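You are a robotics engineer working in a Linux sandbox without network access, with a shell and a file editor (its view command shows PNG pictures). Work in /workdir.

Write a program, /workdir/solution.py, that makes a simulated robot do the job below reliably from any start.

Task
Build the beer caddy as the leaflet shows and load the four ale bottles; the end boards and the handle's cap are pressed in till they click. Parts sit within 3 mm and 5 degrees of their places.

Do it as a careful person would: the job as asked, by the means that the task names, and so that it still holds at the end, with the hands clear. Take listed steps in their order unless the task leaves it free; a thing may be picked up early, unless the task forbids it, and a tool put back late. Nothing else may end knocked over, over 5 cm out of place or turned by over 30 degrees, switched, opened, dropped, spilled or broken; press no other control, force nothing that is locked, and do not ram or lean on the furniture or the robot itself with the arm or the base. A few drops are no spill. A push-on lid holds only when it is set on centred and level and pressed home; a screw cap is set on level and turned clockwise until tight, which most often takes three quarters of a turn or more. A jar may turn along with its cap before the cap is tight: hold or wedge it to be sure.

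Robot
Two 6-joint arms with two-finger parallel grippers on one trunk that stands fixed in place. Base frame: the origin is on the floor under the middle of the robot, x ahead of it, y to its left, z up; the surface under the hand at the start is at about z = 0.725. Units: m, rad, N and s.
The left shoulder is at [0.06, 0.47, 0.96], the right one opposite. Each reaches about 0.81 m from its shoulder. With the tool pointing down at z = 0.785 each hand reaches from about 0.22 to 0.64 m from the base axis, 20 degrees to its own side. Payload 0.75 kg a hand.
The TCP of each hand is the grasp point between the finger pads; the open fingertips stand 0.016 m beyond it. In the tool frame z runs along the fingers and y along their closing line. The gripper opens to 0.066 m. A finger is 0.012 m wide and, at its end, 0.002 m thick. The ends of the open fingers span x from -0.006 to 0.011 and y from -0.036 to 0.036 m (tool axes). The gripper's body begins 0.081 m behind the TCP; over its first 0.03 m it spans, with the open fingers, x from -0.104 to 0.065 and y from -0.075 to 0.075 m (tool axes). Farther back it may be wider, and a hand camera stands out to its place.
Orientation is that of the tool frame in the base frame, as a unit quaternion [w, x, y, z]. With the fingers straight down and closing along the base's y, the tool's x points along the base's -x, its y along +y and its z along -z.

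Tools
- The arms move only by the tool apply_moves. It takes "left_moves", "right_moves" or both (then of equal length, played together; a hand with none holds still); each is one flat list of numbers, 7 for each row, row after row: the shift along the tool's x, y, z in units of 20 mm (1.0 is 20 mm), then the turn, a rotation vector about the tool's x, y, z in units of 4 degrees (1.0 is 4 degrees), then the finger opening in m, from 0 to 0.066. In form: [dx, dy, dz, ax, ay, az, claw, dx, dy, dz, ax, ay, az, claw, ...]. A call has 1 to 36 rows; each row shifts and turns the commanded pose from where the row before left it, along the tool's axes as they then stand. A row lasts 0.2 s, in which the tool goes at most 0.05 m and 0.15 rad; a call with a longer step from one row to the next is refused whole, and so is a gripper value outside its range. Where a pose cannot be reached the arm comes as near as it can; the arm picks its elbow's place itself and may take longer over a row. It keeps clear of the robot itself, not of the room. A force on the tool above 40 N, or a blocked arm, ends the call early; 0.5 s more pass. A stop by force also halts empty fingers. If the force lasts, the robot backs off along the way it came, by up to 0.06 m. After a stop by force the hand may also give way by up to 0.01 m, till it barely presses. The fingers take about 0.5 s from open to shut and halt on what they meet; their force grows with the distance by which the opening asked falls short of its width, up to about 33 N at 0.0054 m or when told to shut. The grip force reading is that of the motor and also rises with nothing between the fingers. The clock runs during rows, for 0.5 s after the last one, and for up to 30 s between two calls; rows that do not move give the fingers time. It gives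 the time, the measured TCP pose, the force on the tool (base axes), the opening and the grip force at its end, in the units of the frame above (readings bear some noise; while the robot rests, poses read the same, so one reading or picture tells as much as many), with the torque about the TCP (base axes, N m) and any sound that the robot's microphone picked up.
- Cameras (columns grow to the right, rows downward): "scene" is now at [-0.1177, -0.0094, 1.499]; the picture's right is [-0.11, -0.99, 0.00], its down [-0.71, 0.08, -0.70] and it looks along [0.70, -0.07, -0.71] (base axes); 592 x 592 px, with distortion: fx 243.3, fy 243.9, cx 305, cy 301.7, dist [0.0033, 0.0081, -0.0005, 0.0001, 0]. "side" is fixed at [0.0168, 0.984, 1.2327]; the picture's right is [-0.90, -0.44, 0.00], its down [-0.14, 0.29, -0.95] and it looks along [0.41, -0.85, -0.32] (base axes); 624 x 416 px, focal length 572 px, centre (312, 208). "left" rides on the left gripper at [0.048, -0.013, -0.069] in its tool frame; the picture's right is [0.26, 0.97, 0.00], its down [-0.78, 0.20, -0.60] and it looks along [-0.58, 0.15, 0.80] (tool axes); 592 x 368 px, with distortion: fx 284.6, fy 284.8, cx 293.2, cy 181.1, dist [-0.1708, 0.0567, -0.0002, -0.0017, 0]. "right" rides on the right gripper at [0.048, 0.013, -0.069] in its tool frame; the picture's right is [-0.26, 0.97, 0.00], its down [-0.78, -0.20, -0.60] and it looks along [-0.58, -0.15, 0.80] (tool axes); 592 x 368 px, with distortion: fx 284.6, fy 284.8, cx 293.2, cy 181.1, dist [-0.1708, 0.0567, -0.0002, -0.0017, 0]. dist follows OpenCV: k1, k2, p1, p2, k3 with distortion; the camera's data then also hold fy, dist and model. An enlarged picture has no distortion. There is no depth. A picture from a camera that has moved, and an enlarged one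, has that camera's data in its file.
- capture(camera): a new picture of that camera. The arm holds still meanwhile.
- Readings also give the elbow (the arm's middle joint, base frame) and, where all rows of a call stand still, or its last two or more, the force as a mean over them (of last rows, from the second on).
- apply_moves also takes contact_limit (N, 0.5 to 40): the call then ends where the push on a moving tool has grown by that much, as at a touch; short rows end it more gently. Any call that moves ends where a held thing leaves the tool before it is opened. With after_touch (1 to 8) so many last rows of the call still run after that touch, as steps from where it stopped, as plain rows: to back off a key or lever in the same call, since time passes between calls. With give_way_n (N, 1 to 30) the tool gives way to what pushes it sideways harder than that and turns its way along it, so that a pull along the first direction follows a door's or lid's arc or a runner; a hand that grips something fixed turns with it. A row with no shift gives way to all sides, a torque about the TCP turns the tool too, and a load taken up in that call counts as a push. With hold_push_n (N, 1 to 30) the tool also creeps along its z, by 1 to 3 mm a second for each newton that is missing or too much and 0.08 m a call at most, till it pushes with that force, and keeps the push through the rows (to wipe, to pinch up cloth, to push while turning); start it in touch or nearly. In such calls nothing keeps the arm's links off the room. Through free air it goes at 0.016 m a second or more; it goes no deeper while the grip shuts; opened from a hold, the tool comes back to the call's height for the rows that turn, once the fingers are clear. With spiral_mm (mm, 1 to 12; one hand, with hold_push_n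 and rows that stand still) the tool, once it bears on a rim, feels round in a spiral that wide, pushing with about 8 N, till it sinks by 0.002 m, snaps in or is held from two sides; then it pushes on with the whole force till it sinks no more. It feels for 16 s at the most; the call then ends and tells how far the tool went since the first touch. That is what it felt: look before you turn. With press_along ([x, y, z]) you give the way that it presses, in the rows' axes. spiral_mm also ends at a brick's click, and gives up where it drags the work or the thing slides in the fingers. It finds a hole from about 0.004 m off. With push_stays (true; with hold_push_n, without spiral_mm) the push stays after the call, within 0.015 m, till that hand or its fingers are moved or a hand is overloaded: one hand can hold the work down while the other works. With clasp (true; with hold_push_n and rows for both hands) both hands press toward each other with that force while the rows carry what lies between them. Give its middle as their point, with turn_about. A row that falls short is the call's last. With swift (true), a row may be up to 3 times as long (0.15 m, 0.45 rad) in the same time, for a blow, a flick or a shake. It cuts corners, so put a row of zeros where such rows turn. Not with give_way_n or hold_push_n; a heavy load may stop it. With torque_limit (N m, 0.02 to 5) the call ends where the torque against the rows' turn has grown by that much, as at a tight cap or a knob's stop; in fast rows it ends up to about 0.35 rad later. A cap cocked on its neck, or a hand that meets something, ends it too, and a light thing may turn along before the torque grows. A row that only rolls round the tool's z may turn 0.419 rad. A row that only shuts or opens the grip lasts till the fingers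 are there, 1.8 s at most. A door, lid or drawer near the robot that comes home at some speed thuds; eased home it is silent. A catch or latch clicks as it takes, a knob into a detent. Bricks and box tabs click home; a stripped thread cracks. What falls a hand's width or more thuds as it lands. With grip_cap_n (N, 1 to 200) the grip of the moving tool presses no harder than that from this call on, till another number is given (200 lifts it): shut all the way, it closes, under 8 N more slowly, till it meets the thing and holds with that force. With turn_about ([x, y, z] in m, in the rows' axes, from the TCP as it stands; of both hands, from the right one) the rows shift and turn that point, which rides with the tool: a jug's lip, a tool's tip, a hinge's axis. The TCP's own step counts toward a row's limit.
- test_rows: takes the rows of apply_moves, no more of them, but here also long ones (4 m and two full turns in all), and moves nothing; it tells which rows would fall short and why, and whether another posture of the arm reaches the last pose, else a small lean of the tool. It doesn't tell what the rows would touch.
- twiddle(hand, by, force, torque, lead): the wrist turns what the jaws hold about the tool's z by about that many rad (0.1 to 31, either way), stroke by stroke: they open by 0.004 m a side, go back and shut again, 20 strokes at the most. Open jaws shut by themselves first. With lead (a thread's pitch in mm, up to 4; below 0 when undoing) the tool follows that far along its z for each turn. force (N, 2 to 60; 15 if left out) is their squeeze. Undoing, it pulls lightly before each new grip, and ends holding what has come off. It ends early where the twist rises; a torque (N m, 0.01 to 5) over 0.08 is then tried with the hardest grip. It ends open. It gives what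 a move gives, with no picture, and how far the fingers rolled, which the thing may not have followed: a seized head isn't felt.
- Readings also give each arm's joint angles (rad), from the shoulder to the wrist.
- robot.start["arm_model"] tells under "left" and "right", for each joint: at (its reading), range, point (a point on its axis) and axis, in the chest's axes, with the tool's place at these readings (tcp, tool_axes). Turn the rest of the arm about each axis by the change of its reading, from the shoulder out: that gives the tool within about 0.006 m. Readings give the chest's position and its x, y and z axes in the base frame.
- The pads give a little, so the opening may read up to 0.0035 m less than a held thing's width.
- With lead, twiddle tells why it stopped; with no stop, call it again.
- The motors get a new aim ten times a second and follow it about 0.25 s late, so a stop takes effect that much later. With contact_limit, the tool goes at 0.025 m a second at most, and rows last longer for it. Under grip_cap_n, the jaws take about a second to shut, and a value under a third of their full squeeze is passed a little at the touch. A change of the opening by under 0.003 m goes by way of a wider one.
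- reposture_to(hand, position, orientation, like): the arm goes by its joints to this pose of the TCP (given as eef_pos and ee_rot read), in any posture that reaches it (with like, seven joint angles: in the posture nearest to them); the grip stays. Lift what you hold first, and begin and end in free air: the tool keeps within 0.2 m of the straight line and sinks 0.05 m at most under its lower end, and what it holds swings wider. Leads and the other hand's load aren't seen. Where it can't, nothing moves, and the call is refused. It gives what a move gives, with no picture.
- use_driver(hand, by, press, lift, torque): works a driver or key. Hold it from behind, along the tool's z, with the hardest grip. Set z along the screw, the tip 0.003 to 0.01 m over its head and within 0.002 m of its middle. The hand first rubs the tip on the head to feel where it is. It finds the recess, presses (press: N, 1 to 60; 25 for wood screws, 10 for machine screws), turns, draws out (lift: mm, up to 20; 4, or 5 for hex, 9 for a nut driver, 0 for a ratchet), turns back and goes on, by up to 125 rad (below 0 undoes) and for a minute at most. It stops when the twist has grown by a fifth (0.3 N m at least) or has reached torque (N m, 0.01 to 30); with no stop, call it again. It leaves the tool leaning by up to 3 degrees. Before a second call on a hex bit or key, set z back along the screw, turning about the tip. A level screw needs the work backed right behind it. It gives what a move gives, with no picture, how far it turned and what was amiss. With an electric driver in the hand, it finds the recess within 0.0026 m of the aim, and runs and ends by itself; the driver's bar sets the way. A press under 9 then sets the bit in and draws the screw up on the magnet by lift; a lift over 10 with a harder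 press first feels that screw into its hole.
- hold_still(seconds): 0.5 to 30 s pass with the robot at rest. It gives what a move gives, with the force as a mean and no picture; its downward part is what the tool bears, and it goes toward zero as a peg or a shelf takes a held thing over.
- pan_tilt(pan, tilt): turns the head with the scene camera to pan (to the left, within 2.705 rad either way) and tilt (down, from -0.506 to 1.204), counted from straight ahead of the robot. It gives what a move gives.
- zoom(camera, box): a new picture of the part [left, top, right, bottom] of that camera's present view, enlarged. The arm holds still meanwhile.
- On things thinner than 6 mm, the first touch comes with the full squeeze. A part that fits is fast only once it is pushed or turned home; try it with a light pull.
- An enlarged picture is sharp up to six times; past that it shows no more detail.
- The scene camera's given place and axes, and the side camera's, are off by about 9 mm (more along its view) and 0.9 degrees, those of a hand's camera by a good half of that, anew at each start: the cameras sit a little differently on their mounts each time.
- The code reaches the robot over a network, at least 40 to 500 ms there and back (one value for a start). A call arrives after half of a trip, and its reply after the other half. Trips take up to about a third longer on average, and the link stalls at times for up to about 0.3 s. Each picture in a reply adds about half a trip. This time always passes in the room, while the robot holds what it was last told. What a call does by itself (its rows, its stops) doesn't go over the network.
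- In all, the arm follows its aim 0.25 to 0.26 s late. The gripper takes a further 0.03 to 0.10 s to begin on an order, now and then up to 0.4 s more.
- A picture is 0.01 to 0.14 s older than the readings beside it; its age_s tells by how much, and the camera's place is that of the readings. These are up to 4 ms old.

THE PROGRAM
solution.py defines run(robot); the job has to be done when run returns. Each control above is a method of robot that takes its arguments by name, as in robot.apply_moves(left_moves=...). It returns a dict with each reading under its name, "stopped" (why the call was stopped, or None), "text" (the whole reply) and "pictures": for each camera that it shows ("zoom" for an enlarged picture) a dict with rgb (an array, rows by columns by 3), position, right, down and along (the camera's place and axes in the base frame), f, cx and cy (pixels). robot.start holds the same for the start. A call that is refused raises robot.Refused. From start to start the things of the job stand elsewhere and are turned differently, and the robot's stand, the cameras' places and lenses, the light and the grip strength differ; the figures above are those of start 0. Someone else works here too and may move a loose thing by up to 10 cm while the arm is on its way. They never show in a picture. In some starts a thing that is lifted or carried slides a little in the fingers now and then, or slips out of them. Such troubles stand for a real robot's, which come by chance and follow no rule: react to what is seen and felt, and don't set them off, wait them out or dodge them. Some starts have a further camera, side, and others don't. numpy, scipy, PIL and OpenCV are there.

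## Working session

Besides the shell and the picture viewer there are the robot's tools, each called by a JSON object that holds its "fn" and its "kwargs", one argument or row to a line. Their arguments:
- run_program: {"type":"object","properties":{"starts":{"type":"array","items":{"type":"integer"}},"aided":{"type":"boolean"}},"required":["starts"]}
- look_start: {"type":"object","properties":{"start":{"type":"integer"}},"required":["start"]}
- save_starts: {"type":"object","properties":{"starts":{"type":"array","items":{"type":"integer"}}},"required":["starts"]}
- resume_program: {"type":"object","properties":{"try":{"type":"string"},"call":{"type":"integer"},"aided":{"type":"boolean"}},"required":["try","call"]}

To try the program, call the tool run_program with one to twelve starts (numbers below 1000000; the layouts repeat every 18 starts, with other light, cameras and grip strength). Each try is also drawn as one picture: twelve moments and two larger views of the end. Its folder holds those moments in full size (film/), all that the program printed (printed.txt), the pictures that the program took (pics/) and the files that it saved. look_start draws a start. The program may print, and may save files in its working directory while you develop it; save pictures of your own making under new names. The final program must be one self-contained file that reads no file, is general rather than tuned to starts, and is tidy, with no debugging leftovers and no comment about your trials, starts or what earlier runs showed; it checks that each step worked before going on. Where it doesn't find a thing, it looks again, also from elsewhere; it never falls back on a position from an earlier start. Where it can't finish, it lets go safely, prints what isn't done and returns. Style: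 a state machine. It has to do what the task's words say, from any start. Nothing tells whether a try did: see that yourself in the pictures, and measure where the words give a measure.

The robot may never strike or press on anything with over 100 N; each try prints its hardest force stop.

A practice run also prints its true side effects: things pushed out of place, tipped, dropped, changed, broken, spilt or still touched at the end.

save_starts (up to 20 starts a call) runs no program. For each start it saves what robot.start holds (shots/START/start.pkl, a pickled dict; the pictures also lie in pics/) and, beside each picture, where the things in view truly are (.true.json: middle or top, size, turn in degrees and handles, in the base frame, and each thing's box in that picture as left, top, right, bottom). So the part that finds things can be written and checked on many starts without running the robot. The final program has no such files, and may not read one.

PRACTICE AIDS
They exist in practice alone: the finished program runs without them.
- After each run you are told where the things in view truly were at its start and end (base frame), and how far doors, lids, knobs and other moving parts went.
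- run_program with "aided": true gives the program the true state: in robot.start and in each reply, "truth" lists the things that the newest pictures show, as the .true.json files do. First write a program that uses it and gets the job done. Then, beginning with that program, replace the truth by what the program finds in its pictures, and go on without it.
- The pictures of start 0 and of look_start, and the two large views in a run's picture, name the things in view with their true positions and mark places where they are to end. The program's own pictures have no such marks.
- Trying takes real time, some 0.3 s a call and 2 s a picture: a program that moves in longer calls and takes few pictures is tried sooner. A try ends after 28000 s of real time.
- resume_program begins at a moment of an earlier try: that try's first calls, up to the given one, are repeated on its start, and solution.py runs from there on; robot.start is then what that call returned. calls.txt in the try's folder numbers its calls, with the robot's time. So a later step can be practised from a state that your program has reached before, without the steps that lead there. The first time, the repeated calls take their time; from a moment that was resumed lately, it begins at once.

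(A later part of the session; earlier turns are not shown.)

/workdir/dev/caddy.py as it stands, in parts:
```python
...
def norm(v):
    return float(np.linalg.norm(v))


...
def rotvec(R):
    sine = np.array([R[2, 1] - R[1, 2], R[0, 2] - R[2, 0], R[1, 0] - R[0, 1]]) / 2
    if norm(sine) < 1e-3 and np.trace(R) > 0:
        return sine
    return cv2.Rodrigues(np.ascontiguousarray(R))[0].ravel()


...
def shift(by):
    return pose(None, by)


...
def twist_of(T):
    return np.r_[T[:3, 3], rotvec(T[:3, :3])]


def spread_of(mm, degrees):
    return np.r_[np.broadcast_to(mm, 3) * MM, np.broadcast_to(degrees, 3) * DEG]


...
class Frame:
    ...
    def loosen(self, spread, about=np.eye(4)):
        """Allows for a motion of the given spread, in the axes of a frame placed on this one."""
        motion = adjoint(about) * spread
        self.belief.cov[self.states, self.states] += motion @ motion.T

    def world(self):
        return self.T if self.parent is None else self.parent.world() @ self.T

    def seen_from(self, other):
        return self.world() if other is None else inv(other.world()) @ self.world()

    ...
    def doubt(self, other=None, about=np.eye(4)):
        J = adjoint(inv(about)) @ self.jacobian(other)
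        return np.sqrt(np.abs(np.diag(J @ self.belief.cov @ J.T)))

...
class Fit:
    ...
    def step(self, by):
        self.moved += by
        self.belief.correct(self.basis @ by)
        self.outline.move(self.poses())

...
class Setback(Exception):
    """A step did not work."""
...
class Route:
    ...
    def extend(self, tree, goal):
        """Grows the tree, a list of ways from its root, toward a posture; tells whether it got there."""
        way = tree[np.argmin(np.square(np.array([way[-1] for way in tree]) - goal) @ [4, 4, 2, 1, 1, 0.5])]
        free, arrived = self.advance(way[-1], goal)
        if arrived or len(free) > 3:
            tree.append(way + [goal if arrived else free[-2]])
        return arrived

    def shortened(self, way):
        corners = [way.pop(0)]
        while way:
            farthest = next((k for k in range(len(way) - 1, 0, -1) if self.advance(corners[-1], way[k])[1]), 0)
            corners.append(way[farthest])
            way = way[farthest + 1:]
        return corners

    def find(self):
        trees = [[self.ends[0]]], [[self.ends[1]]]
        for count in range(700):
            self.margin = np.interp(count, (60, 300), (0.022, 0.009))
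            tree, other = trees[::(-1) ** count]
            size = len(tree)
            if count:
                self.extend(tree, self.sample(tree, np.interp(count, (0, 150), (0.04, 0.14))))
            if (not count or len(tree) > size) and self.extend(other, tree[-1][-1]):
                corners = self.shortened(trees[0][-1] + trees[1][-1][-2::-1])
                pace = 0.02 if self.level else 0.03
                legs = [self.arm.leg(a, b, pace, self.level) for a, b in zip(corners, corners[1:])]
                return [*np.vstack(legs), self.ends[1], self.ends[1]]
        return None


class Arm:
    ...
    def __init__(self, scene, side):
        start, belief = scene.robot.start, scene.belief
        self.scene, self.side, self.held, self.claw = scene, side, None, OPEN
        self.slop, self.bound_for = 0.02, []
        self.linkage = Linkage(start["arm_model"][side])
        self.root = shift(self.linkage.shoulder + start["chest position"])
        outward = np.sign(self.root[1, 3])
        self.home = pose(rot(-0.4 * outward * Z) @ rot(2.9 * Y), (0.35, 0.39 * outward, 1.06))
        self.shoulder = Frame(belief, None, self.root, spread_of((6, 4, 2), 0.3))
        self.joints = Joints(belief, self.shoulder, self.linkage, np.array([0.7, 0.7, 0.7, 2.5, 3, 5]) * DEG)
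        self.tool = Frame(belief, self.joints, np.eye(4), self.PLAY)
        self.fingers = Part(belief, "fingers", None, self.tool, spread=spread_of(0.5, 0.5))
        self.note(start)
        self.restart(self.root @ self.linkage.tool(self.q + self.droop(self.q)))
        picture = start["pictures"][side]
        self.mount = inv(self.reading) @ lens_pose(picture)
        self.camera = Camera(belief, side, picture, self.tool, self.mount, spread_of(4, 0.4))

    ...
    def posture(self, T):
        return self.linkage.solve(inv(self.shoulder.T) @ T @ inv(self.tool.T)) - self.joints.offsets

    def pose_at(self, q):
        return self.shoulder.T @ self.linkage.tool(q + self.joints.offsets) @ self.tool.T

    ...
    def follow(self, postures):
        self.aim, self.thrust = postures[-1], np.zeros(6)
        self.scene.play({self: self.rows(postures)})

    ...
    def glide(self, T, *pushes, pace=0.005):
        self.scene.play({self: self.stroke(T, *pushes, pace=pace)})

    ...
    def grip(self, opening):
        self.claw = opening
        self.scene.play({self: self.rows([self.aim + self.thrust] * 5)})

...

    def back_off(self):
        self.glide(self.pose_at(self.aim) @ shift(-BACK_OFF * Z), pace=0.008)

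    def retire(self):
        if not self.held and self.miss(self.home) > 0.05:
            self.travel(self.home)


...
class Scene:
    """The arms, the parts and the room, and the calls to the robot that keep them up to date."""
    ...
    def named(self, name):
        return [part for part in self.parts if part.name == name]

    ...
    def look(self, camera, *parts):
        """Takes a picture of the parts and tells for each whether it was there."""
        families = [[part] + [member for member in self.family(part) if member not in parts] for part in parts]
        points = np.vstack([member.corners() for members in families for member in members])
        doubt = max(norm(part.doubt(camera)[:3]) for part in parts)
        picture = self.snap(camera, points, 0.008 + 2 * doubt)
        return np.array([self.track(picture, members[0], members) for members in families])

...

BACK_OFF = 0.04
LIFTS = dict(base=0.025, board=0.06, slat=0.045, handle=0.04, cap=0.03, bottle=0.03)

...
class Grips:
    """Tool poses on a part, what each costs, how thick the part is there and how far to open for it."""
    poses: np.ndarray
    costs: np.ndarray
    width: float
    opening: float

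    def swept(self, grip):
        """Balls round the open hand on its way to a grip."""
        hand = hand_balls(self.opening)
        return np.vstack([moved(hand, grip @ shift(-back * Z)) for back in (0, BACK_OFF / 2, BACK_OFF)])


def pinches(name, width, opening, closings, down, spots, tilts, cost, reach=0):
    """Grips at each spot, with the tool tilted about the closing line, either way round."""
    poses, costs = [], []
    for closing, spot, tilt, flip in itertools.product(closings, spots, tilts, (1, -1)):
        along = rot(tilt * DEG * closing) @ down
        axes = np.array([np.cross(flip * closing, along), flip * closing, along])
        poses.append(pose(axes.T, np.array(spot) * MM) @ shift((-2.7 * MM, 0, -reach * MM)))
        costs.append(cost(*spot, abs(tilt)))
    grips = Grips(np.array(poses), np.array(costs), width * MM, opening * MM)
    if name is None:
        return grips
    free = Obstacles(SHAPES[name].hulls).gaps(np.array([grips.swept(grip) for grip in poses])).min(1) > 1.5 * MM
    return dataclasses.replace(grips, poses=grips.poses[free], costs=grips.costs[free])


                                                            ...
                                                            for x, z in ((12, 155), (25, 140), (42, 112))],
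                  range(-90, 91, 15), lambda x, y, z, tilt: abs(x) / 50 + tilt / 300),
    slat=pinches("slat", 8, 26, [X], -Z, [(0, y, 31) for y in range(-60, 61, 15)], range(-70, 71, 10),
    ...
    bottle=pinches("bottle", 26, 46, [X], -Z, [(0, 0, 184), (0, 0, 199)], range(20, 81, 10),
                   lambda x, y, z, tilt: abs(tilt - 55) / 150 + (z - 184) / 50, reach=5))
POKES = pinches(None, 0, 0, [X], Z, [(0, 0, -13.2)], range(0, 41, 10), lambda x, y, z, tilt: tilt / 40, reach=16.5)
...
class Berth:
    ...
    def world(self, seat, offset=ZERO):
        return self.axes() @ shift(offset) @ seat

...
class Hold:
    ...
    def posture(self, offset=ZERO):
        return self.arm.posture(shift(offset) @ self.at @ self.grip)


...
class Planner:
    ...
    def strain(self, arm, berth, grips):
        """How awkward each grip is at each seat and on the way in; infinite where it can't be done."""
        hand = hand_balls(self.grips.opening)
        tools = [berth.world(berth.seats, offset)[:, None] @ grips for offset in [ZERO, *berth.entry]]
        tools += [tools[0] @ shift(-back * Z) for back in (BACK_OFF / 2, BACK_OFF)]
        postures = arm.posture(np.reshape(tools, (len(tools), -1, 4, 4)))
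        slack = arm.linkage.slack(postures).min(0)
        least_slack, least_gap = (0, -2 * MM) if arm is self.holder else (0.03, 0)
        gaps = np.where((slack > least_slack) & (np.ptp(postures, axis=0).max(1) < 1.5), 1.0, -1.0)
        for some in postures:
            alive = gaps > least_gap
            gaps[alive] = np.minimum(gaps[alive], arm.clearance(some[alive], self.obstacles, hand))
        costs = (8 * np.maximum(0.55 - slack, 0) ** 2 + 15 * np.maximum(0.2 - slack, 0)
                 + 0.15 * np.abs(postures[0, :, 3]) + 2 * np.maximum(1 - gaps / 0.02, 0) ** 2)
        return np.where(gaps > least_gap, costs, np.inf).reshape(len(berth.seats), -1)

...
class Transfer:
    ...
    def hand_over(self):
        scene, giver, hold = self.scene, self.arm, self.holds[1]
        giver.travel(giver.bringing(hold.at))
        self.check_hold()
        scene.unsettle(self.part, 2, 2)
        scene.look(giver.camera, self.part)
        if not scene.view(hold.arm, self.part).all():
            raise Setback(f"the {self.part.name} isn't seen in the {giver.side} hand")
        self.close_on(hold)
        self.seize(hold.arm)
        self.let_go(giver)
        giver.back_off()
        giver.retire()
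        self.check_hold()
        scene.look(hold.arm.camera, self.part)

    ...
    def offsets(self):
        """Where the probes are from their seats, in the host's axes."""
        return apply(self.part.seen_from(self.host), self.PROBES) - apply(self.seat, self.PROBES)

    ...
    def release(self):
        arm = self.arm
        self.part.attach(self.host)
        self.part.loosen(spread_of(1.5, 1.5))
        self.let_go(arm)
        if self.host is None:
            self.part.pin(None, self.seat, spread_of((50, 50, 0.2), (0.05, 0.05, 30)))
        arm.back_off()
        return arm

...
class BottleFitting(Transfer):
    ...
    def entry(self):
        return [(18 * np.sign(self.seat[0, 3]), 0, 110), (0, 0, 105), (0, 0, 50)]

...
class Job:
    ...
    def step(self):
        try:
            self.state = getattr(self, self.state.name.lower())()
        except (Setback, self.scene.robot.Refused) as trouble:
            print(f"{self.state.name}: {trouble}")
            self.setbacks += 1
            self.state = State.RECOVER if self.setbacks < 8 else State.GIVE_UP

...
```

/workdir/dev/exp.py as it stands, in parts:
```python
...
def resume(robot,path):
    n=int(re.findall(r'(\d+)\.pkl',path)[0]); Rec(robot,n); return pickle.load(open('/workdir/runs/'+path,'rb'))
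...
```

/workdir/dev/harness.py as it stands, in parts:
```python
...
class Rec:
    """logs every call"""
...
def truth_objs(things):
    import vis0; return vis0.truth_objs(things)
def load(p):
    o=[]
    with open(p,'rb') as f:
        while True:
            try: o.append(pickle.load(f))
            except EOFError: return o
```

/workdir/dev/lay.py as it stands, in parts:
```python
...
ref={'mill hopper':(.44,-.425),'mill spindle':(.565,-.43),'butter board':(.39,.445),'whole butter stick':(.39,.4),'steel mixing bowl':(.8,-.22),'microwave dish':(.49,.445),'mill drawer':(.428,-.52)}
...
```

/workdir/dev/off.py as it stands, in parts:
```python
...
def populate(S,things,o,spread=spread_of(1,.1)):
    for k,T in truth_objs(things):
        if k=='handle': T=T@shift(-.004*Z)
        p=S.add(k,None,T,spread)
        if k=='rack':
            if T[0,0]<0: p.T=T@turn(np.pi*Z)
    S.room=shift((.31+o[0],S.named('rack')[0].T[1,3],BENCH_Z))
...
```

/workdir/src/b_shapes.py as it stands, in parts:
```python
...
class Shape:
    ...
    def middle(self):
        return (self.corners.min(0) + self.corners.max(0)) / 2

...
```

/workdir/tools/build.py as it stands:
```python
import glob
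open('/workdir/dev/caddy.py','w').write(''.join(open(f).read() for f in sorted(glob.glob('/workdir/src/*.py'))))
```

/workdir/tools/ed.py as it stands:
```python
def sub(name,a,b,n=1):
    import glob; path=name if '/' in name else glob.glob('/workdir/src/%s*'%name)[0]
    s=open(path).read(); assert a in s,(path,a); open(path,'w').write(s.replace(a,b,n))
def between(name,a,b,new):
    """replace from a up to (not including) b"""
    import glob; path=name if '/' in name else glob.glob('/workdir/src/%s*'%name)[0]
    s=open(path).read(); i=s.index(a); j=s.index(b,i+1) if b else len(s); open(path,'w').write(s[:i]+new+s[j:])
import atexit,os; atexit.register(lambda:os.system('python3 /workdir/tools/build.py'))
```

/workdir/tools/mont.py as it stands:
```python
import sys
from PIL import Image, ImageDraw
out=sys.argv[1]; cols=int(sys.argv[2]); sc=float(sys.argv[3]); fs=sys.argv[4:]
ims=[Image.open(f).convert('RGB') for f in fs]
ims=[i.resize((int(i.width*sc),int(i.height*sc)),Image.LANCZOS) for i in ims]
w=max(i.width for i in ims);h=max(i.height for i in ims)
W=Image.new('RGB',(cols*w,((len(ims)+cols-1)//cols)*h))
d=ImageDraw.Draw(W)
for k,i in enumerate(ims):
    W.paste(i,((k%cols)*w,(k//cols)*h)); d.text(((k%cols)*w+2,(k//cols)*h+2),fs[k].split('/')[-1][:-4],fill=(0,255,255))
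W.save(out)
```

```bash
cd /workdir/tools; python3 - <<'EOF'
from ed import *
sub('i','BACK_OFF = 0.04\n','')
sub('i','''    """Tool poses on a part, what each costs, how thick the part is there and how far to open for it."""''','''    """Tool poses on a part, what each costs, the part's width there, and how far to open and stand back."""''')
sub('i','''    opening: float
''','''    opening: float
    back: float
''')
sub('i','(0, BACK_OFF / 2, BACK_OFF)','(0, self.back / 2, self.back)')
sub('i','(BACK_OFF / 2, BACK_OFF)','(self.grips.back / 2, self.grips.back)')
sub('i','cost, reach=0):','cost, reach=0, back=40):')
sub('i','opening * MM)','opening * MM, back * MM)')
sub('i','abs(x) / 50 + tilt / 300)','abs(x) / 40 + tilt / 300, back=70)')
sub('i','reach=5))','reach=5, back=50))')
sub('j','shift(-BACK_OFF * Z)','shift(-self.grips.back * Z)')
sub('j','giver.back_off()','giver.back_off(self.grips.back)')
sub('j','arm.back_off()','arm.back_off(self.grips.back)')
sub('f','''    def back_off(self):
        self.glide(self.pose_at(self.aim) @ shift(-BACK_OFF * Z), pace=0.008)''','''    def back_off(self, by):
        self.glide(self.pose_at(self.aim) @ shift(-by * Z), pace=0.008)''')
sub('j','(18 * np.sign(self.seat[0, 3]), 0, 110)','(40 * np.sign(self.seat[0, 3]), 0, 112)')
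sub('f','''        for count in range(700):
            self.margin = np.interp(count, (60, 300), (0.022, 0.009))
            tree, other = trees[::(-1) ** count]
            size = len(tree)
            if count:''','''        for count in range(1000):
            self.margin = np.interp(count, (60, 300), (0.022, 0.009))
            tree, other = trees[::(-1) ** count]
            size = len(tree)
            if count == 300:
                for corner in self.arm.last_way:
                    self.extend(tree, corner)
            elif count:''')
sub('f','corners = self.shortened(','corners = self.arm.last_way = self.shortened(')
sub('f','self.slop, self.bound_for = 0.02, []','self.slop, self.bound_for, self.last_way = 0.02, [], []')
EOF
cd ..; cat > dev/live.py <<'EOF'
"""runs the job with logging, saving of states, and optional truth"""
from off import *
import glob
def log_methods():
    def wrap(cls,name,after):
        f=getattr(cls,name)
        def g(self,*a,**k):
            r=f(self,*a,**k); after(self,*a); return r
        setattr(cls,name,g)
    def w(T,*a):
        e=rotvec((T.part.seen_from(T.host)@inv(T.seat))[:3,:3])/DEG
        print('  watch',Rec.cur.n,'off',*(T.offsets()*1e3).round(1),'rot',e.round(1),'doubt',(T.part.doubt(T.host,shift(T.lead))*1e3).round(1)[:3])
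    wrap(Transfer,'watch',w)
    wrap(Arm,'grip',lambda a,o:print('  grip',a.side,Rec.cur.n,o,'->',round(a.width*1e3,1)))
    wrap(Transfer,'wiggle',lambda T,*a:print('  wiggle',a[0]*1e3//.1/10,a[1],a[3]*1e3))
    def seated(T):
        m=shift(T.part.shape.middle()); print('  seated?',(twist_of(inv(T.seat@m)@T.part.seen_from(T.host)@m)/[MM,MM,MM,DEG,DEG,DEG]).round(1))
    wrap(Transfer,'is_seated',seated)
    _t=Scene.track
    def track(S,pic,part,members):
        b=part.seen_from(pic.camera)@shift(part.shape.middle()); SH.clear(); r=_t(S,pic,part,members)
        d=twist_of(inv(b)@part.seen_from(pic.camera)@shift(part.shape.middle()))
        print('      see',Rec.cur.n,pic.camera.name,part.name,'ok' if r else 'NO',' '.join(SH),'moved %.1f mm %.1f deg'%(norm(d[:3])*1e3,norm(d[3:])/DEG)); return r
    Scene.track=track; _r=Fit.run
    def run(F):
        s=_r(F); SH.append('%.2f/%d/z%.0f'%(s or 0,len(F.outline),norm(F.moved))); return s
    Fit.run=run
SH=[]; VERBOSE[0]=False; log_methods()
def near_truth(J,part):
    c=[T for k,T in truth_objs(list(J.scene.robot.truth)+[dict(name='parts rack',centre=[9,9,9],yaw=0)]) if k==part.name]
    return c and min(c,key=lambda T:norm(T[:3,3]-part.world()[:3,3]))
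class Aided(Job):
    def survey(J):
        S=J.scene
        for a in S.arms: a.retire()
        th=S.robot.capture(camera='scene')['truth']; o=[np.array(t['centre'][:2])-lay.ref[t['name']] for t in th if t['name'] in lay.ref][0]
        populate(S,th,o,spread_of((4,4,.5),(.2,.2,1.5))); J.base,=S.named('base'); S.named('handle')[0].loosen(spread_of(3,1))
        S.look(S.head,J.base); return State.CALIBRATE
    def find(J,part): raise Setback('lost '+part.name)
def go(robot,cls=Job,resume=None,stop=None,prep=None):
    if resume:
        Rec(robot,resume[1]); J=pickle.load(open(glob.glob('/workdir/runs/%s*/state_%d.pkl'%resume)[0],'rb'))
        for p in J.scene.parts: p.shape=SHAPES[p.name]
        if J.transfer: J.transfer.grips=GRIPS[J.transfer.part.name]
    else: J=cls(Rec(robot))
    if prep: prep(J)
    R=Rec.cur; out=R.out
    try:
        while J.state is not State.DONE:
            T=J.transfer; extra=''
            if J.state in (State.GRASP,State.HAND_OVER): extra=' > '.join('%s%s z%s'%(h.arm.side[0],(h.grip[:3,3]*1e3).round().astype(int),(h.at@h.grip)[:3,2].round(1))+str(h.posture().round(1)) for h in T.holds)
            print(J.state.name,'call',R.n,'t',round(R.t),'cpu',round(time.process_time()),T and (T.title or 'aside '+T.part.name),extra)
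            pickle.dump(J,open('state_%d.pkl'%R.n,'wb'))
            if stop and stop(J) or os.path.exists('/workdir/STOP'): break
            J.step()
    except Exception:
        import traceback; traceback.print_exc(file=sys.stdout); traceback.print_exc(limit=-3,file=out)
    print('END',J.state.name,'call',R.n,'t',round(R.t),'cpu',round(time.process_time()),'finished',len(J.finished)); print(J.state.name,len(J.finished),file=out)
EOF
cat > solution.py <<'EOF'
import sys; sys.path.insert(0,'/workdir/dev')
from live import *
def run(robot): go(robot,Aided,stop=lambda J:len(J.finished)>=6)
EOF
```

```text
(no output)
```

{"fn": "run_program", "kwargs": {
  "starts": [0,16],
  "aided": true
}}

```text
start 0: the program ran to its end; ended at 499 s after 221 calls; force stops 0; side effects: caddy slat is still touched; picture: runs/025_start0/film.png
truly, at the start (base frame, m): caddy base middle [0.505, -0.047, 0.736], turned -89.0 degrees; caddy slat middle [0.455, 0.195, 0.753], turned -89.0 degrees; caddy slat middle [0.5, 0.195, 0.753], turned -89.0 degrees; caddy handle middle [0.401, 0.188, 0.751], turned 1.0 degrees; ale bottle middle [0.435, -0.204, 0.828], turned -90.0 degrees; ale bottle middle [0.455, -0.314, 0.828], turned -164.0 degrees; ale bottle middle [0.539, -0.2, 0.828], turned -94.0 degrees; ale bottle middle [0.582, -0.294, 0.828], turned -174.0 degrees; caddy end board middle [0.547, 0.196, 0.837], turned 1.0 degrees; caddy end board middle [0.597, 0.196, 0.837], turned 1.0 degrees; handle end cap middle [0.367, -0.261, 0.734], turned 41.0 degrees; mill hopper middle [0.44, -0.425, 0.752], turned -90.0 degrees; mill spindle middle [0.565, -0.43, 0.791], turned -90.0 degrees; spindle rest middle [0.565, -0.43, 0.733], turned -90.0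 degrees; parts rack middle [0.495, 0.195, 0.745], turned -89.0 degrees; mill drawer middle [0.428, -0.52, 0.746], turned -90.0 degrees
truly, at the end (base frame, m): caddy base middle [0.41, -0.029, 0.736], turned -91.0 degrees; caddy slat middle [0.489, -0.03, 0.808], turned -91.0 degrees; caddy slat middle [0.501, 0.195, 0.753], turned -89.0 degrees; caddy handle middle [0.401, 0.188, 0.751], turned 1.0 degrees; ale bottle middle [0.435, -0.204, 0.828], turned -90.0 degrees; ale bottle middle [0.455, -0.314, 0.828], turned -164.0 degrees; ale bottle middle [0.539, -0.2, 0.828], turned -94.0 degrees; ale bottle middle [0.582, -0.294, 0.828], turned -174.0 degrees; caddy end board middle [0.409, -0.111, 0.838], turned -91.0 degrees; caddy end board middle [0.412, 0.053, 0.838], turned 89.0 degrees; handle end cap middle [0.367, -0.261, 0.734], turned 41.0 degrees; leaflet middle [0.726, -0.018, 0.83], turned -88.0 degrees; parts rack middle [0.496, 0.195, 0.745], turned -89.0 degrees; mill hopper middle [0.44, -0.425, 0.752], turned -90.0 degrees; mill spindle middle [0.565, -0.43, 0.791], turned -90.0 degrees; spindle rest middle [0.565, -0.43, 0.733], turned -90.0 degrees
DONE 3

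start 16: the program ran to its end; ended at 110 s after 40 calls; force stops 0; side effects: ale is still touched; picture: runs/025_start16/film.png
truly, at the start (base frame, m): caddy base middle [0.515, 0.115, 0.736], turned -90.0 degrees; caddy slat middle [0.446, 0.359, 0.753], turned -92.0 degrees; caddy slat middle [0.491, 0.357, 0.753], turned -92.0 degrees; caddy handle middle [0.391, 0.355, 0.751], turned -2.0 degrees; ale bottle middle [0.39, -0.179, 0.828], turned -5.0 degrees; ale bottle middle [0.506, -0.066, 0.828], turned 99.0 degrees; ale bottle middle [0.371, 0.167, 0.828], turned 176.0 degrees; ale bottle middle [0.403, -0.088, 0.828], turned 175.0 degrees; caddy end board middle [0.538, 0.356, 0.837], turned -2.0 degrees; caddy end board middle [0.588, 0.355, 0.837], turned -2.0 degrees; handle end cap middle [0.363, 0.015, 0.734], turned -145.0 degrees; parts rack middle [0.486, 0.357, 0.745], turned -92.0 degrees; whole butter stick middle [0.39, 0.55, 0.747], turned -90.0 degrees; side plate middle [0.765, 0.5, 1.06], turned 90.0 degrees; microwave dish middle [0.49, 0.595, 0.748], turned -90.0 degrees; leaflet middle [0.728, 0.144, 0.83], turned -93.0 degrees
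truly, at the end (base frame, m): caddy base middle [0.515, 0.115, 0.736], turned -90.0 degrees; caddy slat middle [0.446, 0.359, 0.753], turned -92.0 degrees; caddy slat middle [0.491, 0.357, 0.753], turned -92.0 degrees; caddy handle middle [0.391, 0.355, 0.751], turned -2.0 degrees; ale bottle middle [0.39, -0.179, 0.828], turned -5.0 degrees; ale bottle middle [0.506, -0.066, 0.828], turned 99.0 degrees; ale bottle middle [0.367, 0.146, 0.829], turned 171.0 degrees; ale bottle middle [0.403, -0.088, 0.828], turned 175.0 degrees; caddy end board middle [0.538, 0.356, 0.837], turned -2.0 degrees; caddy end board middle [0.588, 0.355, 0.837], turned -2.0 degrees; handle end cap middle [0.363, 0.015, 0.734], turned -145.0 degrees; parts rack middle [0.486, 0.357, 0.745], turned -92.0 degrees; whole butter stick middle [0.39, 0.55, 0.747], turned -90.0 degrees; leaflet middle [0.728, 0.144, 0.83], turned -93.0 degrees; butter board middle [0.39, 0.595, 0.728], turned -90.0 degrees; microwave dish middle [0.49, 0.595, 0.748], turned -90.0 degrees
DONE 0
```

```bash
cd /workdir; cut -c1-170 runs/025_start0/log.txt | awk '/see/{n++; if(n>44 && !/NO/) next} 1'; tail -22 runs/025_start16/log.txt | cut -c1-200
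```

```text
SURVEY call 0 t 0 cpu 0 None 
   !! call 3 t 6.1 None {'taken': ''}
      see 4 scene base ok 0.99/725/z3 moved 27.8 mm 1.5 deg
CALIBRATE call 4 t 6 cpu 1 None 
      see 7 left base ok 0.98/719/z2 moved 15.8 mm 3.9 deg
      see 9 left base ok 0.95/673/z1 moved 2.6 mm 0.3 deg
      see 11 left base ok 1.00/577/z1 moved 0.9 mm 0.2 deg
      see 13 left base ok 0.98/608/z1 moved 0.8 mm 0.0 deg
      see 19 right base ok 0.97/692/z2 moved 17.5 mm 4.0 deg
      see 21 right base ok 0.99/622/z2 moved 2.2 mm 0.7 deg
      see 23 right base ok 0.99/634/z1 moved 0.6 mm 0.2 deg
      see 25 right base ok 0.99/664/z2 moved 1.5 mm 0.2 deg
CHOOSE call 26 t 66 cpu 3 None 
LOCATE call 26 t 66 cpu 3 the base 
      see 28 right base ok 0.98/452/z1 moved 0.4 mm 0.1 deg
PLAN call 28 t 71 cpu 3 the base 
GRASP call 28 t 71 cpu 3 the base r[-2 -2 30] z[ 0.2  0.3 -0.9][ 0.8  1.   1.1 -0.   0.8 -0.2]
      see 30 right base ok 0.97/375/z1 moved 0.8 mm 0.2 deg
  grip right 34 0 -> 45.6
      see 36 right base ok 0.95/219/z1 moved 1.4 mm 0.6 deg
PLAN call 36 t 89 cpu 4 the base 
CARRY call 36 t 89 cpu 4 the base 
FIT call 37 t 92 cpu 4 the base 
      see 38 right base ok 0.94/225/z0 moved 0.2 mm 0.2 deg
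      see 39 scene base ok 0.98/541/z1 moved 0.5 mm 0.2 deg
RELEASE call 42 t 104 cpu 4 the base 
  grip right 43 0.062 -> 61.6
CHECK call 44 t 108 cpu 4 the base 
      see 46 right base ok 0.99/507/z1 moved 0.7 mm 0.2 deg
  seated? [-1.6 -1.4 -0.   0.   0.  -0.1]
CHOOSE call 46 t 111 cpu 4 the base 
LOCATE call 46 t 111 cpu 4 the right end board 
      see 49 left board ok 0.94/271/z2 moved 5.7 mm 0.5 deg
PLAN call 49 t 120 cpu 5 the right end board 
GRASP call 49 t 120 cpu 5 the right end board l[-44   0 110] z[ 0.  -0.7 -0.7][0.2 0.7 1.5 1.  1.  1.2] > r[ -3   0 161] z[ 0.2  0.2 -1. ][ 1.2  0.3  1.3 -0.1  1.3  0.3]
      see 51 left board ok 0.98/169/z1 moved 1.1 mm 0.2 deg
  grip left 55 0 -> 11.5
      see 57 left board ok 1.00/66/z1 moved 0.8 mm 0.3 deg
PLAN call 57 t 146 cpu 5 the right end board 
    route None 4.7s left [0.16 0.59 1.44 0.95 1.08 1.33] [ 1.29  1.1   0.51 -0.72  1.31 -1.76] [0.55 0.24 0.9 ] [ 0.37 -0.11  0.89] [9. 9.]
HAND_OVER call 57 t 146 cpu 10 the right end board l[-46   1 111] z[ 0.  -0.7 -0.7][0.2 0.6 1.4 1.  1.1 1.3] > r[ -3   0 161] z[ 0.   0.3 -1. ][ 0.9  0.4  1.2  0.1  1.4 -
      see 59 left board ok 0.97/68/z1 moved 0.9 mm 0.3 deg
      see 61 right board ok 0.89/338/z2 moved 1.8 mm 0.3 deg
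      see 63 right board ok 1.00/137/z2 moved 1.6 mm 0.4 deg
  grip right 67 0 -> 11.5
  grip left 68 0.028 -> 28.3
      see 71 right board ok 0.98/97/z1 moved 1.2 mm 0.3 deg
PLAN call 71 t 190 cpu 11 the right end board 
CARRY call 71 t 190 cpu 11 the right end board 
FIT call 72 t 197 cpu 11 the right end board 
      see 74 left base ok 0.96/558/z1 moved 0.5 mm 0.2 deg
      see 74 left board ok 0.95/239/z1 moved 0.8 mm 0.5 deg
      see 75 right base ok 0.99/149/z1 moved 0.6 mm 0.1 deg
      see 75 right board ok 0.97/102/z2 moved 1.1 mm 0.2 deg
      see 76 scene base ok 0.98/642/z1 moved 0.2 mm 0.0 deg
      see 76 scene board ok 0.91/253/z2 moved 0.5 mm 0.2 deg
  watch 76 off [-3.4  1.8 46.5] [-3.4  2.6 46.2] rot [0.5 0.3 0.6] doubt [0.3 0.1 0.2]
      see 79 left base ok 0.97/460/z1 moved 0.3 mm 0.0 deg
      see 79 left board ok 0.96/247/z1 moved 0.6 mm 0.4 deg
      see 80 right base ok 0.99/154/z1 moved 0.3 mm 0.0 deg
      see 80 right board ok 0.93/103/z2 moved 0.3 mm 0.3 deg
      see 81 scene base ok 0.98/609/z1 moved 0.3 mm 0.1 deg
      see 81 scene board ok 0.90/281/z3 moved 0.6 mm 0.1 deg
  watch 81 off [-1.6  2.1 19. ] [-1.6  2.3 19. ] rot [5.9 0.  0.2] doubt [0.3 0.1 0.2]
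      see 83 left base ok 0.96/460/z1 moved 0.3 mm 0.0 deg
      see 83 left board ok 0.97/247/z1 moved 0.6 mm 0.3 deg
      see 84 right base ok 0.99/148/z1 moved 0.3 mm 0.0 deg
      see 84 right board ok 0.92/102/z2 moved 0.3 mm 0.3 deg
      see 85 scene base ok 0.99/634/z1 moved 0.3 mm 0.1 deg
      see 85 scene board ok 0.92/280/z2 moved 0.6 mm 0.1 deg
  watch 85 off [ 0.7  1.2 19.9] [ 0.7  1.1 19.9] rot [ 5.9 -0.  -0.1] doubt [0.3 0.1 0.2]
      see 88 left base ok 0.95/454/z1 moved 0.6 mm 0.1 deg
      see 88 left board ok 0.89/266/z3 moved 1.3 mm 1.1 deg
      see 89 right base ok 0.97/164/z1 moved 0.4 mm 0.1 deg
      see 89 right board ok 0.92/92/z3 moved 0.8 mm 0.2 deg
  watch 90 off [-1.5  0.   8.3] [-1.5  0.1  7.8] rot [0.4 0.4 0.1] doubt [0.3 0.1 0.2]
   !! call 91 t 229.2 None {'heard': 'snap'}
RELEASE call 92 t 231 cpu 12 the right end board 
  grip right 93 0.028 -> 28.3
CHECK call 94 t 237 cpu 12 the right end board 
  seated? [ 0.5  0.1  0.5  0.1 -0.1 -0.1]
CHOOSE call 96 t 240 cpu 13 the right end board 
LOCATE call 96 t 240 cpu 13 the left end board 
PLAN call 99 t 249 cpu 13 the left end board 
GRASP call 99 t 249 cpu 13 the left end board l[-40   0 114] z[ 0.  -0.7 -0.7][ 0.2  0.8  1.2  0.9  1.1 -1.8]
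  grip left 106 0 -> 11.5
PLAN call 108 t 276 cpu 13 the left end board 
CARRY call 108 t 276 cpu 14 the left end board 
FIT call 110 t 288 cpu 14 the left end board 
  watch 114 off [ -1.4 -11.6  45.7] [-1.3 -7.4 45.3] rot [-2.4 -0.2 -3.1] doubt [0.3 0.1 0.3]
  watch 119 off [ 2.3 -1.9 20.2] [ 2.3 -2.  20. ] rot [-6.  -0.2  0.1] doubt [0.3 0.1 0.2]
  watch 123 off [-0.1 -2.1 18.7] [-0.1 -2.4 19. ] rot [-6.2  0.2  0.2] doubt [0.3 0.1 0.2]
      see 128 scene board NO 0.00/10/z0 0.00/10/z0 0.00/10/z0 moved 0.0 mm 0.0 deg
  watch 128 off [-0.8 -0.1  7. ] [-0.8  0.   7.7] rot [-0.1  0.5 -0.1] doubt [0.3 0.2 0.2]
   !! call 130 t 322.0 None {'heard': 'snap'}
RELEASE call 131 t 324 cpu 15 the left end board 
  grip left 132 0.028 -> 28.3
CHECK call 133 t 329 cpu 15 the left end board 
  seated? [-0.4 -0.   0.4  0.  -0.1  0.3]
CHOOSE call 135 t 333 cpu 16 the left end board 
LOCATE call 135 t 333 cpu 16 the back slat 
PLAN call 138 t 340 cpu 16 the back slat 
GRASP call 138 t 340 cpu 16 the back slat l[  0 -60  35] z[ 0.  -0.6 -0.8][ 0.2  0.6  1.9  1.2  0.7 -2.3] > r[ 0  4 33] z[-0.   0.3 -0.9][0.9 0.3 1.2 0.2 1.4 2.4]
  grip left 143 0 -> 7.0
PLAN call 145 t 362 cpu 17 the back slat 
HAND_OVER call 145 t 362 cpu 17 the back slat l[ -1 -59  35] z[ 0.  -0.6 -0.8][ 0.2  0.5  1.9  1.1  0.8 -2.1] > r[ 0  4 33] z[-0.1  0.3 -0.9][1.  0.6 1.  0.2 1.3 2.4]
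  grip right 157 0 -> 7.0
  grip left 158 0.026000000000000002 -> 26.0
PLAN call 161 t 408 cpu 17 the back slat 
CARRY call 161 t 408 cpu 17 the back slat 
FIT call 162 t 412 cpu 17 the back slat 
  watch 166 off [ 2.7  2.7 71.7] [ 2.4  2.6 76.4] rot [ 1.7 -1.1  0.1] doubt [0.2 0.2 0.3]
  watch 170 off [ 0.6 -2.  48.9] [ 0.4 -2.  48. ] rot [-0.3  0.   0.1] doubt [0.2 0.2 0.3]
  watch 174 off [ 2.2 -0.2 46. ] [ 2.3 -0.2 46. ] rot [ 0.  -0.4 -0. ] doubt [0.2 0.2 0.2]
  watch 180 off [ 1.1 -1.1 46.9] [ 1.  -1.1 47.4] rot [ 0.1 -0.4  0. ] doubt [0.2 0.2 0.2]
  watch 184 off [ 1.2 -0.3 46.3] [ 1.6 -0.3 46.9] rot [ 0.2 -0.3 -0.2] doubt [0.2 0.2 0.2]
  watch 188 off [ 1.3 -0.6 35.7] [ 1.8 -0.6 36.1] rot [ 0.1 -0.2 -0.2] doubt [0.2 0.2 0.2]
  watch 192 off [ 1.2 -0.8 21.2] [ 1.3 -0.8 21.9] rot [ 0.2 -0.1 -0. ] doubt [0.2 0.2 0.2]
  wiggle 19.8 1.5 1.0
  watch 196 off [-0.2 -1.1 16.3] [ 0.6 -1.2 14.2] rot [-0.7 -0.1 -0.3] doubt [0.6 0.2 0.8]
  watch 200 off [ 0.8 -0.   2.8] [-0.2 -0.1  3.1] rot [ 0.1 -0.1  0.3] doubt [0.2 0.2 0.2]
  wiggle 1.1 2 1.0
  watch 204 off [-0.1 -0.7  1.9] [-0.5 -0.7  1.5] rot [-0.1 -0.2  0.1] doubt [0.2 0.2 0.2]
  wiggle -0.2 2 1.4
  watch 208 off [ 0.  -0.8  1.9] [-0.4 -0.8  1.8] rot [-0.   0.   0.1] doubt [0.2 0.2 0.2]
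  wiggle -0.2 2 1.8000000000000003
  watch 212 off [ 0.7 -0.7  1. ] [ 0.4 -0.7  1.6] rot [ 0.2 -0.1  0.1] doubt [0.2 0.2 0.2]
  wiggle -0.4 2 2.2
  watch 216 off [ 0.8 -0.2  1.7] [ 0.7 -0.2  2.3] rot [ 0.2 -0.1  0. ] doubt [0.2 0.2 0.2]
  wiggle 0.2 2 2.6000000000000005
  watch 220 off [-0.1 -0.3  1.5] [ 0.1 -0.3  2. ] rot [ 0.2 -0.1 -0.1] doubt [0.2 0.2 0.2]
  wiggle -0.1 2 3.0
FIT: the slat doesn't go in
RECOVER call 221 t 499 cpu 22 the back slat 
GIVE_UP call 221 t 499 cpu 22 the back slat 
END DONE call 221 t 499 cpu 22 finished 3
      see 9 left base ok 0.93/665/z2 moved 4.2 mm 0.6 deg
      see 11 left base ok 0.95/601/z1 moved 2.1 mm 0.4 deg
      see 13 left base ok 0.96/746/z2 moved 0.4 mm 0.6 deg
      see 18 right base ok 0.94/697/z3 moved 18.7 mm 5.0 deg
      see 20 right base ok 0.94/780/z1 moved 1.3 mm 0.3 deg
      see 22 right base ok 1.00/677/z2 moved 1.9 mm 0.2 deg
      see 24 right base ok 0.95/724/z1 moved 0.3 mm 0.1 deg
CHOOSE call 26 t 72 cpu 3 None 
LOCATE call 26 t 72 cpu 3 aside bottle 
      see 28 left bottle ok 0.75/179/z1 moved 2.0 mm 0.4 deg
PLAN call 28 t 75 cpu 4 aside bottle 
GRASP call 28 t 75 cpu 4 aside bottle r[  0  -1 190] z[ 0.3  0.6 -0.8][ 1.1  0.9  0.7 -0.   0.7  0.1]
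      see 31 right bottle ok 0.88/80/z1 moved 2.0 mm 0.1 deg
  grip right 37 0 -> 26.7
      see 39 right bottle ok 0.65/61/z3 0.84/61/z2 moved 3.4 mm 6.0 deg
PLAN call 39 t 107 cpu 4 aside bottle 
CARRY call 39 t 107 cpu 4 aside bottle 
   !! call 40 t 109.8 stopped in row 5 (right hand): the arm was blocked; the commanded pose is now the measured one {'stops so far': 1, 'stopped in row 5 (right hand)': 'the arm was blocked; the comm
CARRY: stopped in row 5 (right hand): the arm was blocked; the commanded pose is now the measured one
RECOVER call 40 t 110 cpu 4 aside bottle 
GIVE_UP call 40 t 110 cpu 4 aside bottle 
END DONE call 40 t 110 cpu 4 finished 0
```

```bash
cd /workdir; cat > tools/calls.py <<'EOF'
import sys; sys.path.insert(0,'/workdir/dev')
from harness import *
import glob
d=glob.glob('/workdir/runs/%s*'%sys.argv[1])[0]; a,b=map(int,sys.argv[2:4]); sides=sys.argv[4:] or ['right']
for n,name,k,r in load(d+'/log.pkl'):
    if a<=n<=b and name=='apply_moves':
        for s in sides:
            print(n,s[0],len(k.get(s+'_moves',[]))//7,'t',r['time_s'],'p',np.array(r[s+'_eef_pos'])*1e3,'F',r[s+'_ft_force'],'M',r[s+'_wrist_torque'],'w',r[s+'_gripper_width'],r[s+'_grasp_force'],'q',np.delete(r[s+'_joint angles'],2),r.get('heard',''),(r['stopped'] or '')[:60])
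EOF
python3 tools/calls.py 026 28 40; python3 tools/calls.py 025 32 44; python3 tools/mont.py pics/m.png 3 0.5 runs/026_start16/ov/{028,031,039}.jpg
```

```text
32 r 17 t 88.4 p [354.7 135.6 956.7] F [-0.2, -1.2, 0.6] M [0.01, 0.02, -0.02] w 0.0459 0.1 q [ 1.12  0.72  0.98 -0.01  0.71  0.12]  
33 r 17 t 92.5 p [354.1 136.3 956.1] F [-1.2, -1.3, -0.3] M [0.04, 0.02, 0.0] w 0.0459 0.0 q [1.12 0.72 0.99 0.   0.7  0.11]  
34 r 17 t 96.7 p [355.8 138.  959.2] F [1.0, 1.3, 0.5] M [-0.09, 0.06, -0.01] w 0.0459 0.0 q [ 1.12  0.73  0.97 -0.01  0.7   0.12]  
35 r 15 t 100.7 p [371.3 166.6 929.6] F [1.0, 1.0, 0.5] M [-0.02, 0.02, -0.01] w 0.0459 0.0 q [ 1.12  0.92  0.72 -0.    0.76  0.11]  
36 r 6 t 102.6 p [370.7 164.4 922.1] F [-0.8, -2.9, 0.3] M [0.06, 0.02, -0.02] w 0.0459 0.2 q [ 1.11  0.92  0.74 -0.    0.76  0.11]  
37 r 5 t 104.5 p [370.9 164.8 922.6] F [-0.1, 1.2, 0.1] M [-0.12, 0.05, -0.02] w 0.0267 25.6 q [ 1.11  0.92  0.73 -0.01  0.76  0.11]  
38 r 11 t 107.4 p [371.  166.3 953.8] F [1.8, 3.6, -4.7] M [-0.03, 0.04, -0.01] w 0.0267 25.7 q [1.11 0.91 0.65 0.   0.84 0.1 ]  
40 r 36 t 109.8 p [363.8 142.9 922.2] F [-2.1, -5.0, -1.8] M [-0.06, -0.05, -0.02] w 0.0267 26.3 q [ 1.13  0.85  0.82 -0.09  0.82  0.24]  stopped in row 5 (right hand): the arm was blocked; the commTraceback (most recent call last):
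  File "/workdir/tools/calls.py", line 4, in <module>
    d=glob.glob('/workdir/runs/%s*'%sys.argv[1])[0]; a,b=map(int,sys.argv[2:4]); sides=sys.argv[4:] or ['right']
      ~~~~~~~~~~~~~~~~~~~~~~~~~~~~~~~~~~~~~~~~~~^^^
IndexError: list index out of range
Traceback (most recent call last):
  File "/workdir/tools/mont.py", line 4, in <module>
    ims=[Image.open(f).convert('RGB') for f in fs]
         ~~~~~~~~~~^^^
FileNotFoundError: [Errno 2] No such file or directory: 'runs/026_start16/ov/028.jpg'
```

View /workdir/pics/m.png

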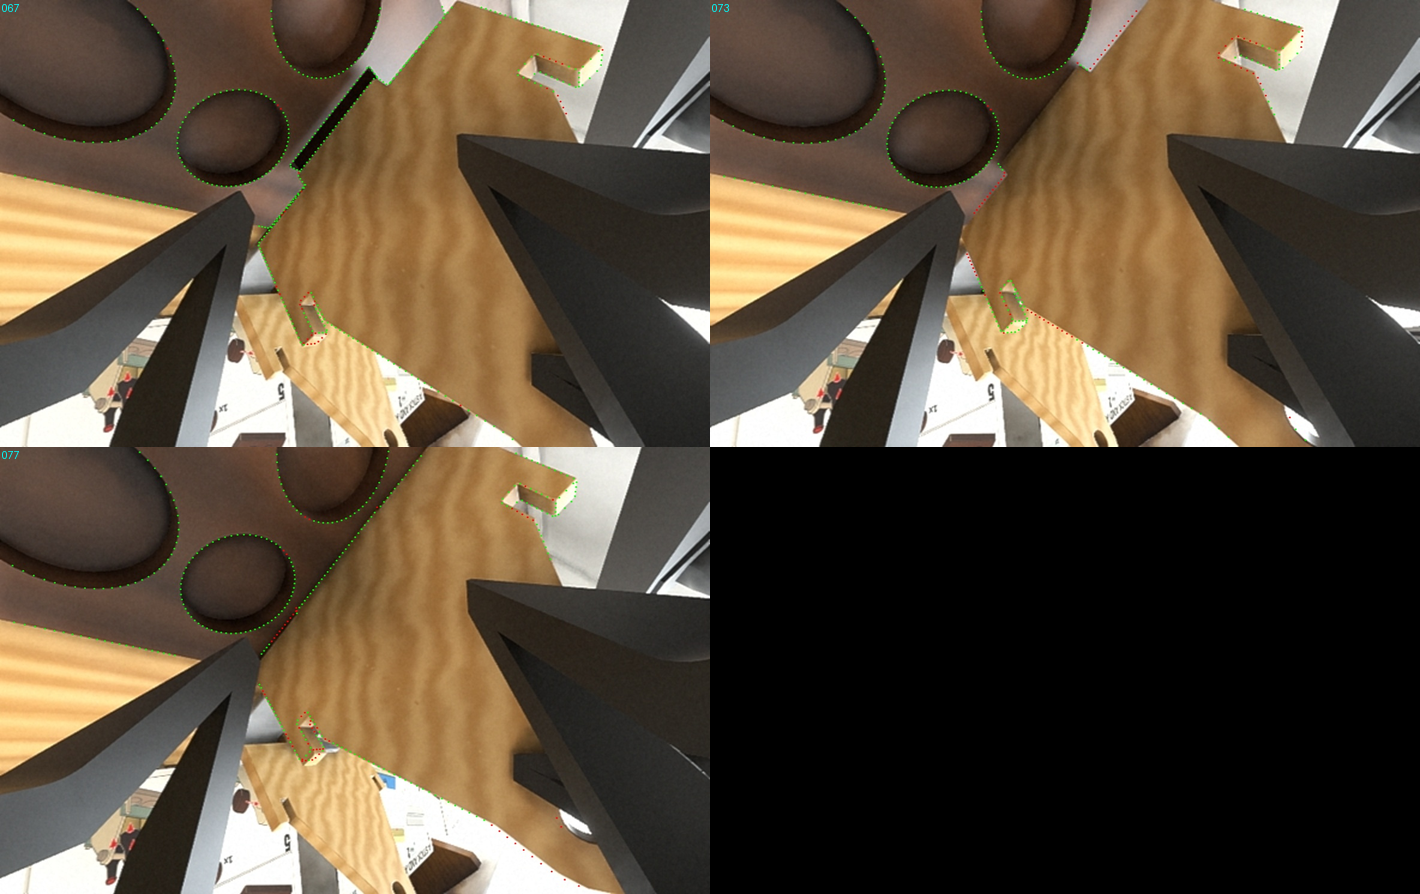

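```bash
cd /workdir; python3 tools/mont.py pics/m.png 3 0.35 runs/025_start16/ov/{028,031,039}.jpg; cd dev; python3 - <<'EOF'
from harness import *
L=load('/workdir/runs/025_start16/log.pkl'); n,name,k,r=L[-1]; print(np.reshape(k['right_moves'],(-1,7))[:12]); print(r['text'][:700])
EOF
```

```text
[[-0.02 -0.07 -0.3   0.14  0.01  0.15  0.  ]
 [-0.05 -0.16 -0.61  0.28  0.01  0.3   0.  ]
 [-0.08 -0.25 -0.91  0.42  0.01  0.45  0.  ]
 [-0.08 -0.27 -0.9   0.42  0.01  0.44  0.  ]
 [-0.09 -0.3  -0.9   0.43  0.01  0.44  0.  ]
 [-0.1  -0.32 -0.89  0.43  0.01  0.45  0.  ]
 [-0.11 -0.35 -0.88  0.43  0.01  0.45  0.  ]
 [-0.12 -0.37 -0.87  0.43  0.01  0.45  0.  ]
 [-0.14 -0.39 -0.86  0.43  0.01  0.45  0.  ]
 [-0.15 -0.41 -0.85  0.43  0.01  0.45  0.  ]
 [-0.16 -0.44 -0.83  0.43  0.01  0.45  0.  ]
 [-0.18 -0.46 -0.82  0.43  0.01  0.45  0.  ]]
time_s: 109.8
left_eef_pos: [0.3526, 0.3879, 1.0595]
left_ee_rot: [0.131, 0.2, 0.971, -0.024]
left_ft_force: [0.0, -0.7, -0.6]
left_wrist_torque: [0.0, -0.04, 0.0]
left_gripper_width: 0.066
left_grasp_force: 0.1
left_joint angles: [0.25, -0.354, 0.0, 1.958, 0.037, 1.274, -0.162]
left_elbow: [0.0131, 0.4821, 1.2619]
right_eef_pos: [0.3638, 0.1429, 0.9222]
right_ee_rot: [0.272, -0.424, 0.847, 0.169]
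right_ft_force: [-2.1, -5.0, -1.8]
right_wrist_torque: [-0.06, -0.05, -0.02]
right_gripper_width: 0.0267
right_grasp_force: 26.3
right_joint angles: [1.129, 0.855, 0.0, 0.819, -0.091, 0.824, 0.241]
right_elbow: [0.173, -0.23, 1.1119]
right joints allow a turn about the tool's z of: [2.793, -3.142]
```

View /workdir/pics/m.png

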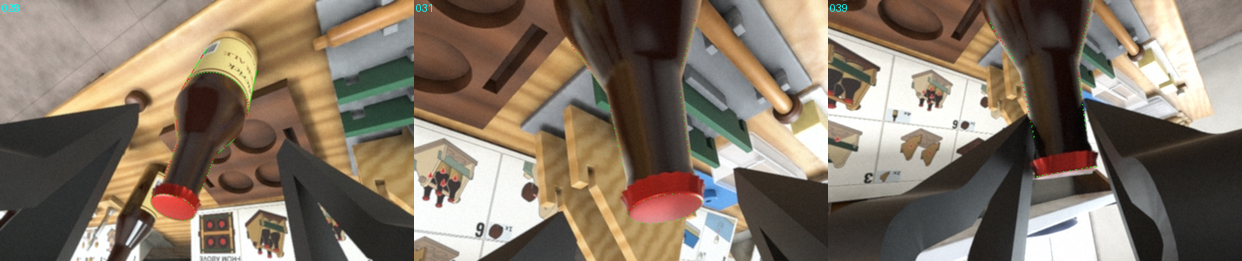

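```bash
cd /workdir; cat > solution.py <<'EOF'
import sys; sys.path.insert(0,'/workdir/dev')
from live import *
def prep(J):
    a=J.scene.right; q0=a.aim.copy()
    def mv(tag,q,n):
        try: a.follow(list(np.linspace(a.aim,q,n+1)[1:]))
        except Setback as e: print(e)
        print(tag,Rec.cur.n,Rec.cur.t,'want',q[1:3],'err mrad',((a.q-q)*1e3).round(),'z',a.reading[2,3].round(3))
    up=q0+[0,-.06,0,0,0,0]
    mv('up slow',up,10); mv('stay',up,5)
    for n in (16,8,4,2):
        mv('in %d'%n,up+[0,-.25,.2,0,0,0],n); mv('stay',up+[0,-.25,.2,0,0,0],5); mv('out',up,10)
def run(robot): go(robot,Aided,('025_start16',39),stop=lambda J:True,prep=prep)
EOF
```

```text
(no output)
```

{"fn": "resume_program", "kwargs": {
  "try": "025_start16",
  "call": 39
}}

```text
start 16: the program ran to its end; ended at 135 s after 14 calls; force stops 0; side effects: ale is still touched; picture: runs/026_start16/film.png
truly, at the start (base frame, m): caddy base middle [0.515, 0.115, 0.736], turned -90.0 degrees; caddy slat middle [0.446, 0.359, 0.753], turned -92.0 degrees; caddy slat middle [0.491, 0.357, 0.753], turned -92.0 degrees; caddy handle middle [0.391, 0.355, 0.751], turned -2.0 degrees; ale bottle middle [0.39, -0.179, 0.828], turned -5.0 degrees; ale bottle middle [0.506, -0.066, 0.828], turned 99.0 degrees; ale bottle middle [0.371, 0.167, 0.828], turned 176.0 degrees; ale bottle middle [0.403, -0.088, 0.828], turned 175.0 degrees; caddy end board middle [0.538, 0.356, 0.837], turned -2.0 degrees; caddy end board middle [0.588, 0.355, 0.837], turned -2.0 degrees; handle end cap middle [0.363, 0.015, 0.734], turned -145.0 degrees; parts rack middle [0.486, 0.357, 0.745], turned -92.0 degrees; whole butter stick middle [0.39, 0.55, 0.747], turned -90.0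 degrees; side plate middle [0.765, 0.5, 1.06], turned 90.0 degrees; microwave dish middle [0.49, 0.595, 0.748], turned -90.0 degrees; leaflet middle [0.728, 0.144, 0.83], turned -93.0 degrees
truly, at the end (base frame, m): caddy base middle [0.515, 0.115, 0.736], turned -90.0 degrees; caddy slat middle [0.446, 0.359, 0.753], turned -92.0 degrees; caddy slat middle [0.491, 0.357, 0.753], turned -92.0 degrees; caddy handle middle [0.391, 0.355, 0.751], turned -2.0 degrees; ale bottle middle [0.39, -0.179, 0.828], turned -5.0 degrees; ale bottle middle [0.506, -0.066, 0.828], turned 99.0 degrees; ale bottle middle [0.376, 0.178, 0.927], turned 176.0 degrees; ale bottle middle [0.403, -0.088, 0.828], turned 175.0 degrees; caddy end board middle [0.538, 0.356, 0.837], turned -2.0 degrees; caddy end board middle [0.588, 0.355, 0.837], turned -2.0 degrees; handle end cap middle [0.363, 0.015, 0.734], turned -145.0 degrees; whole butter stick middle [0.39, 0.55, 0.747], turned -90.0 degrees; parts rack middle [0.486, 0.357, 0.745], turned -92.0 degrees; butter board middle [0.39, 0.595, 0.728], turned -90.0 degrees; microwave dish middle [0.49, 0.595, 0.748], turned -90.0 degrees; leaflet middle [0.728, 0.144, 0.83], turned -93.0 degrees
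CARRY 0
```

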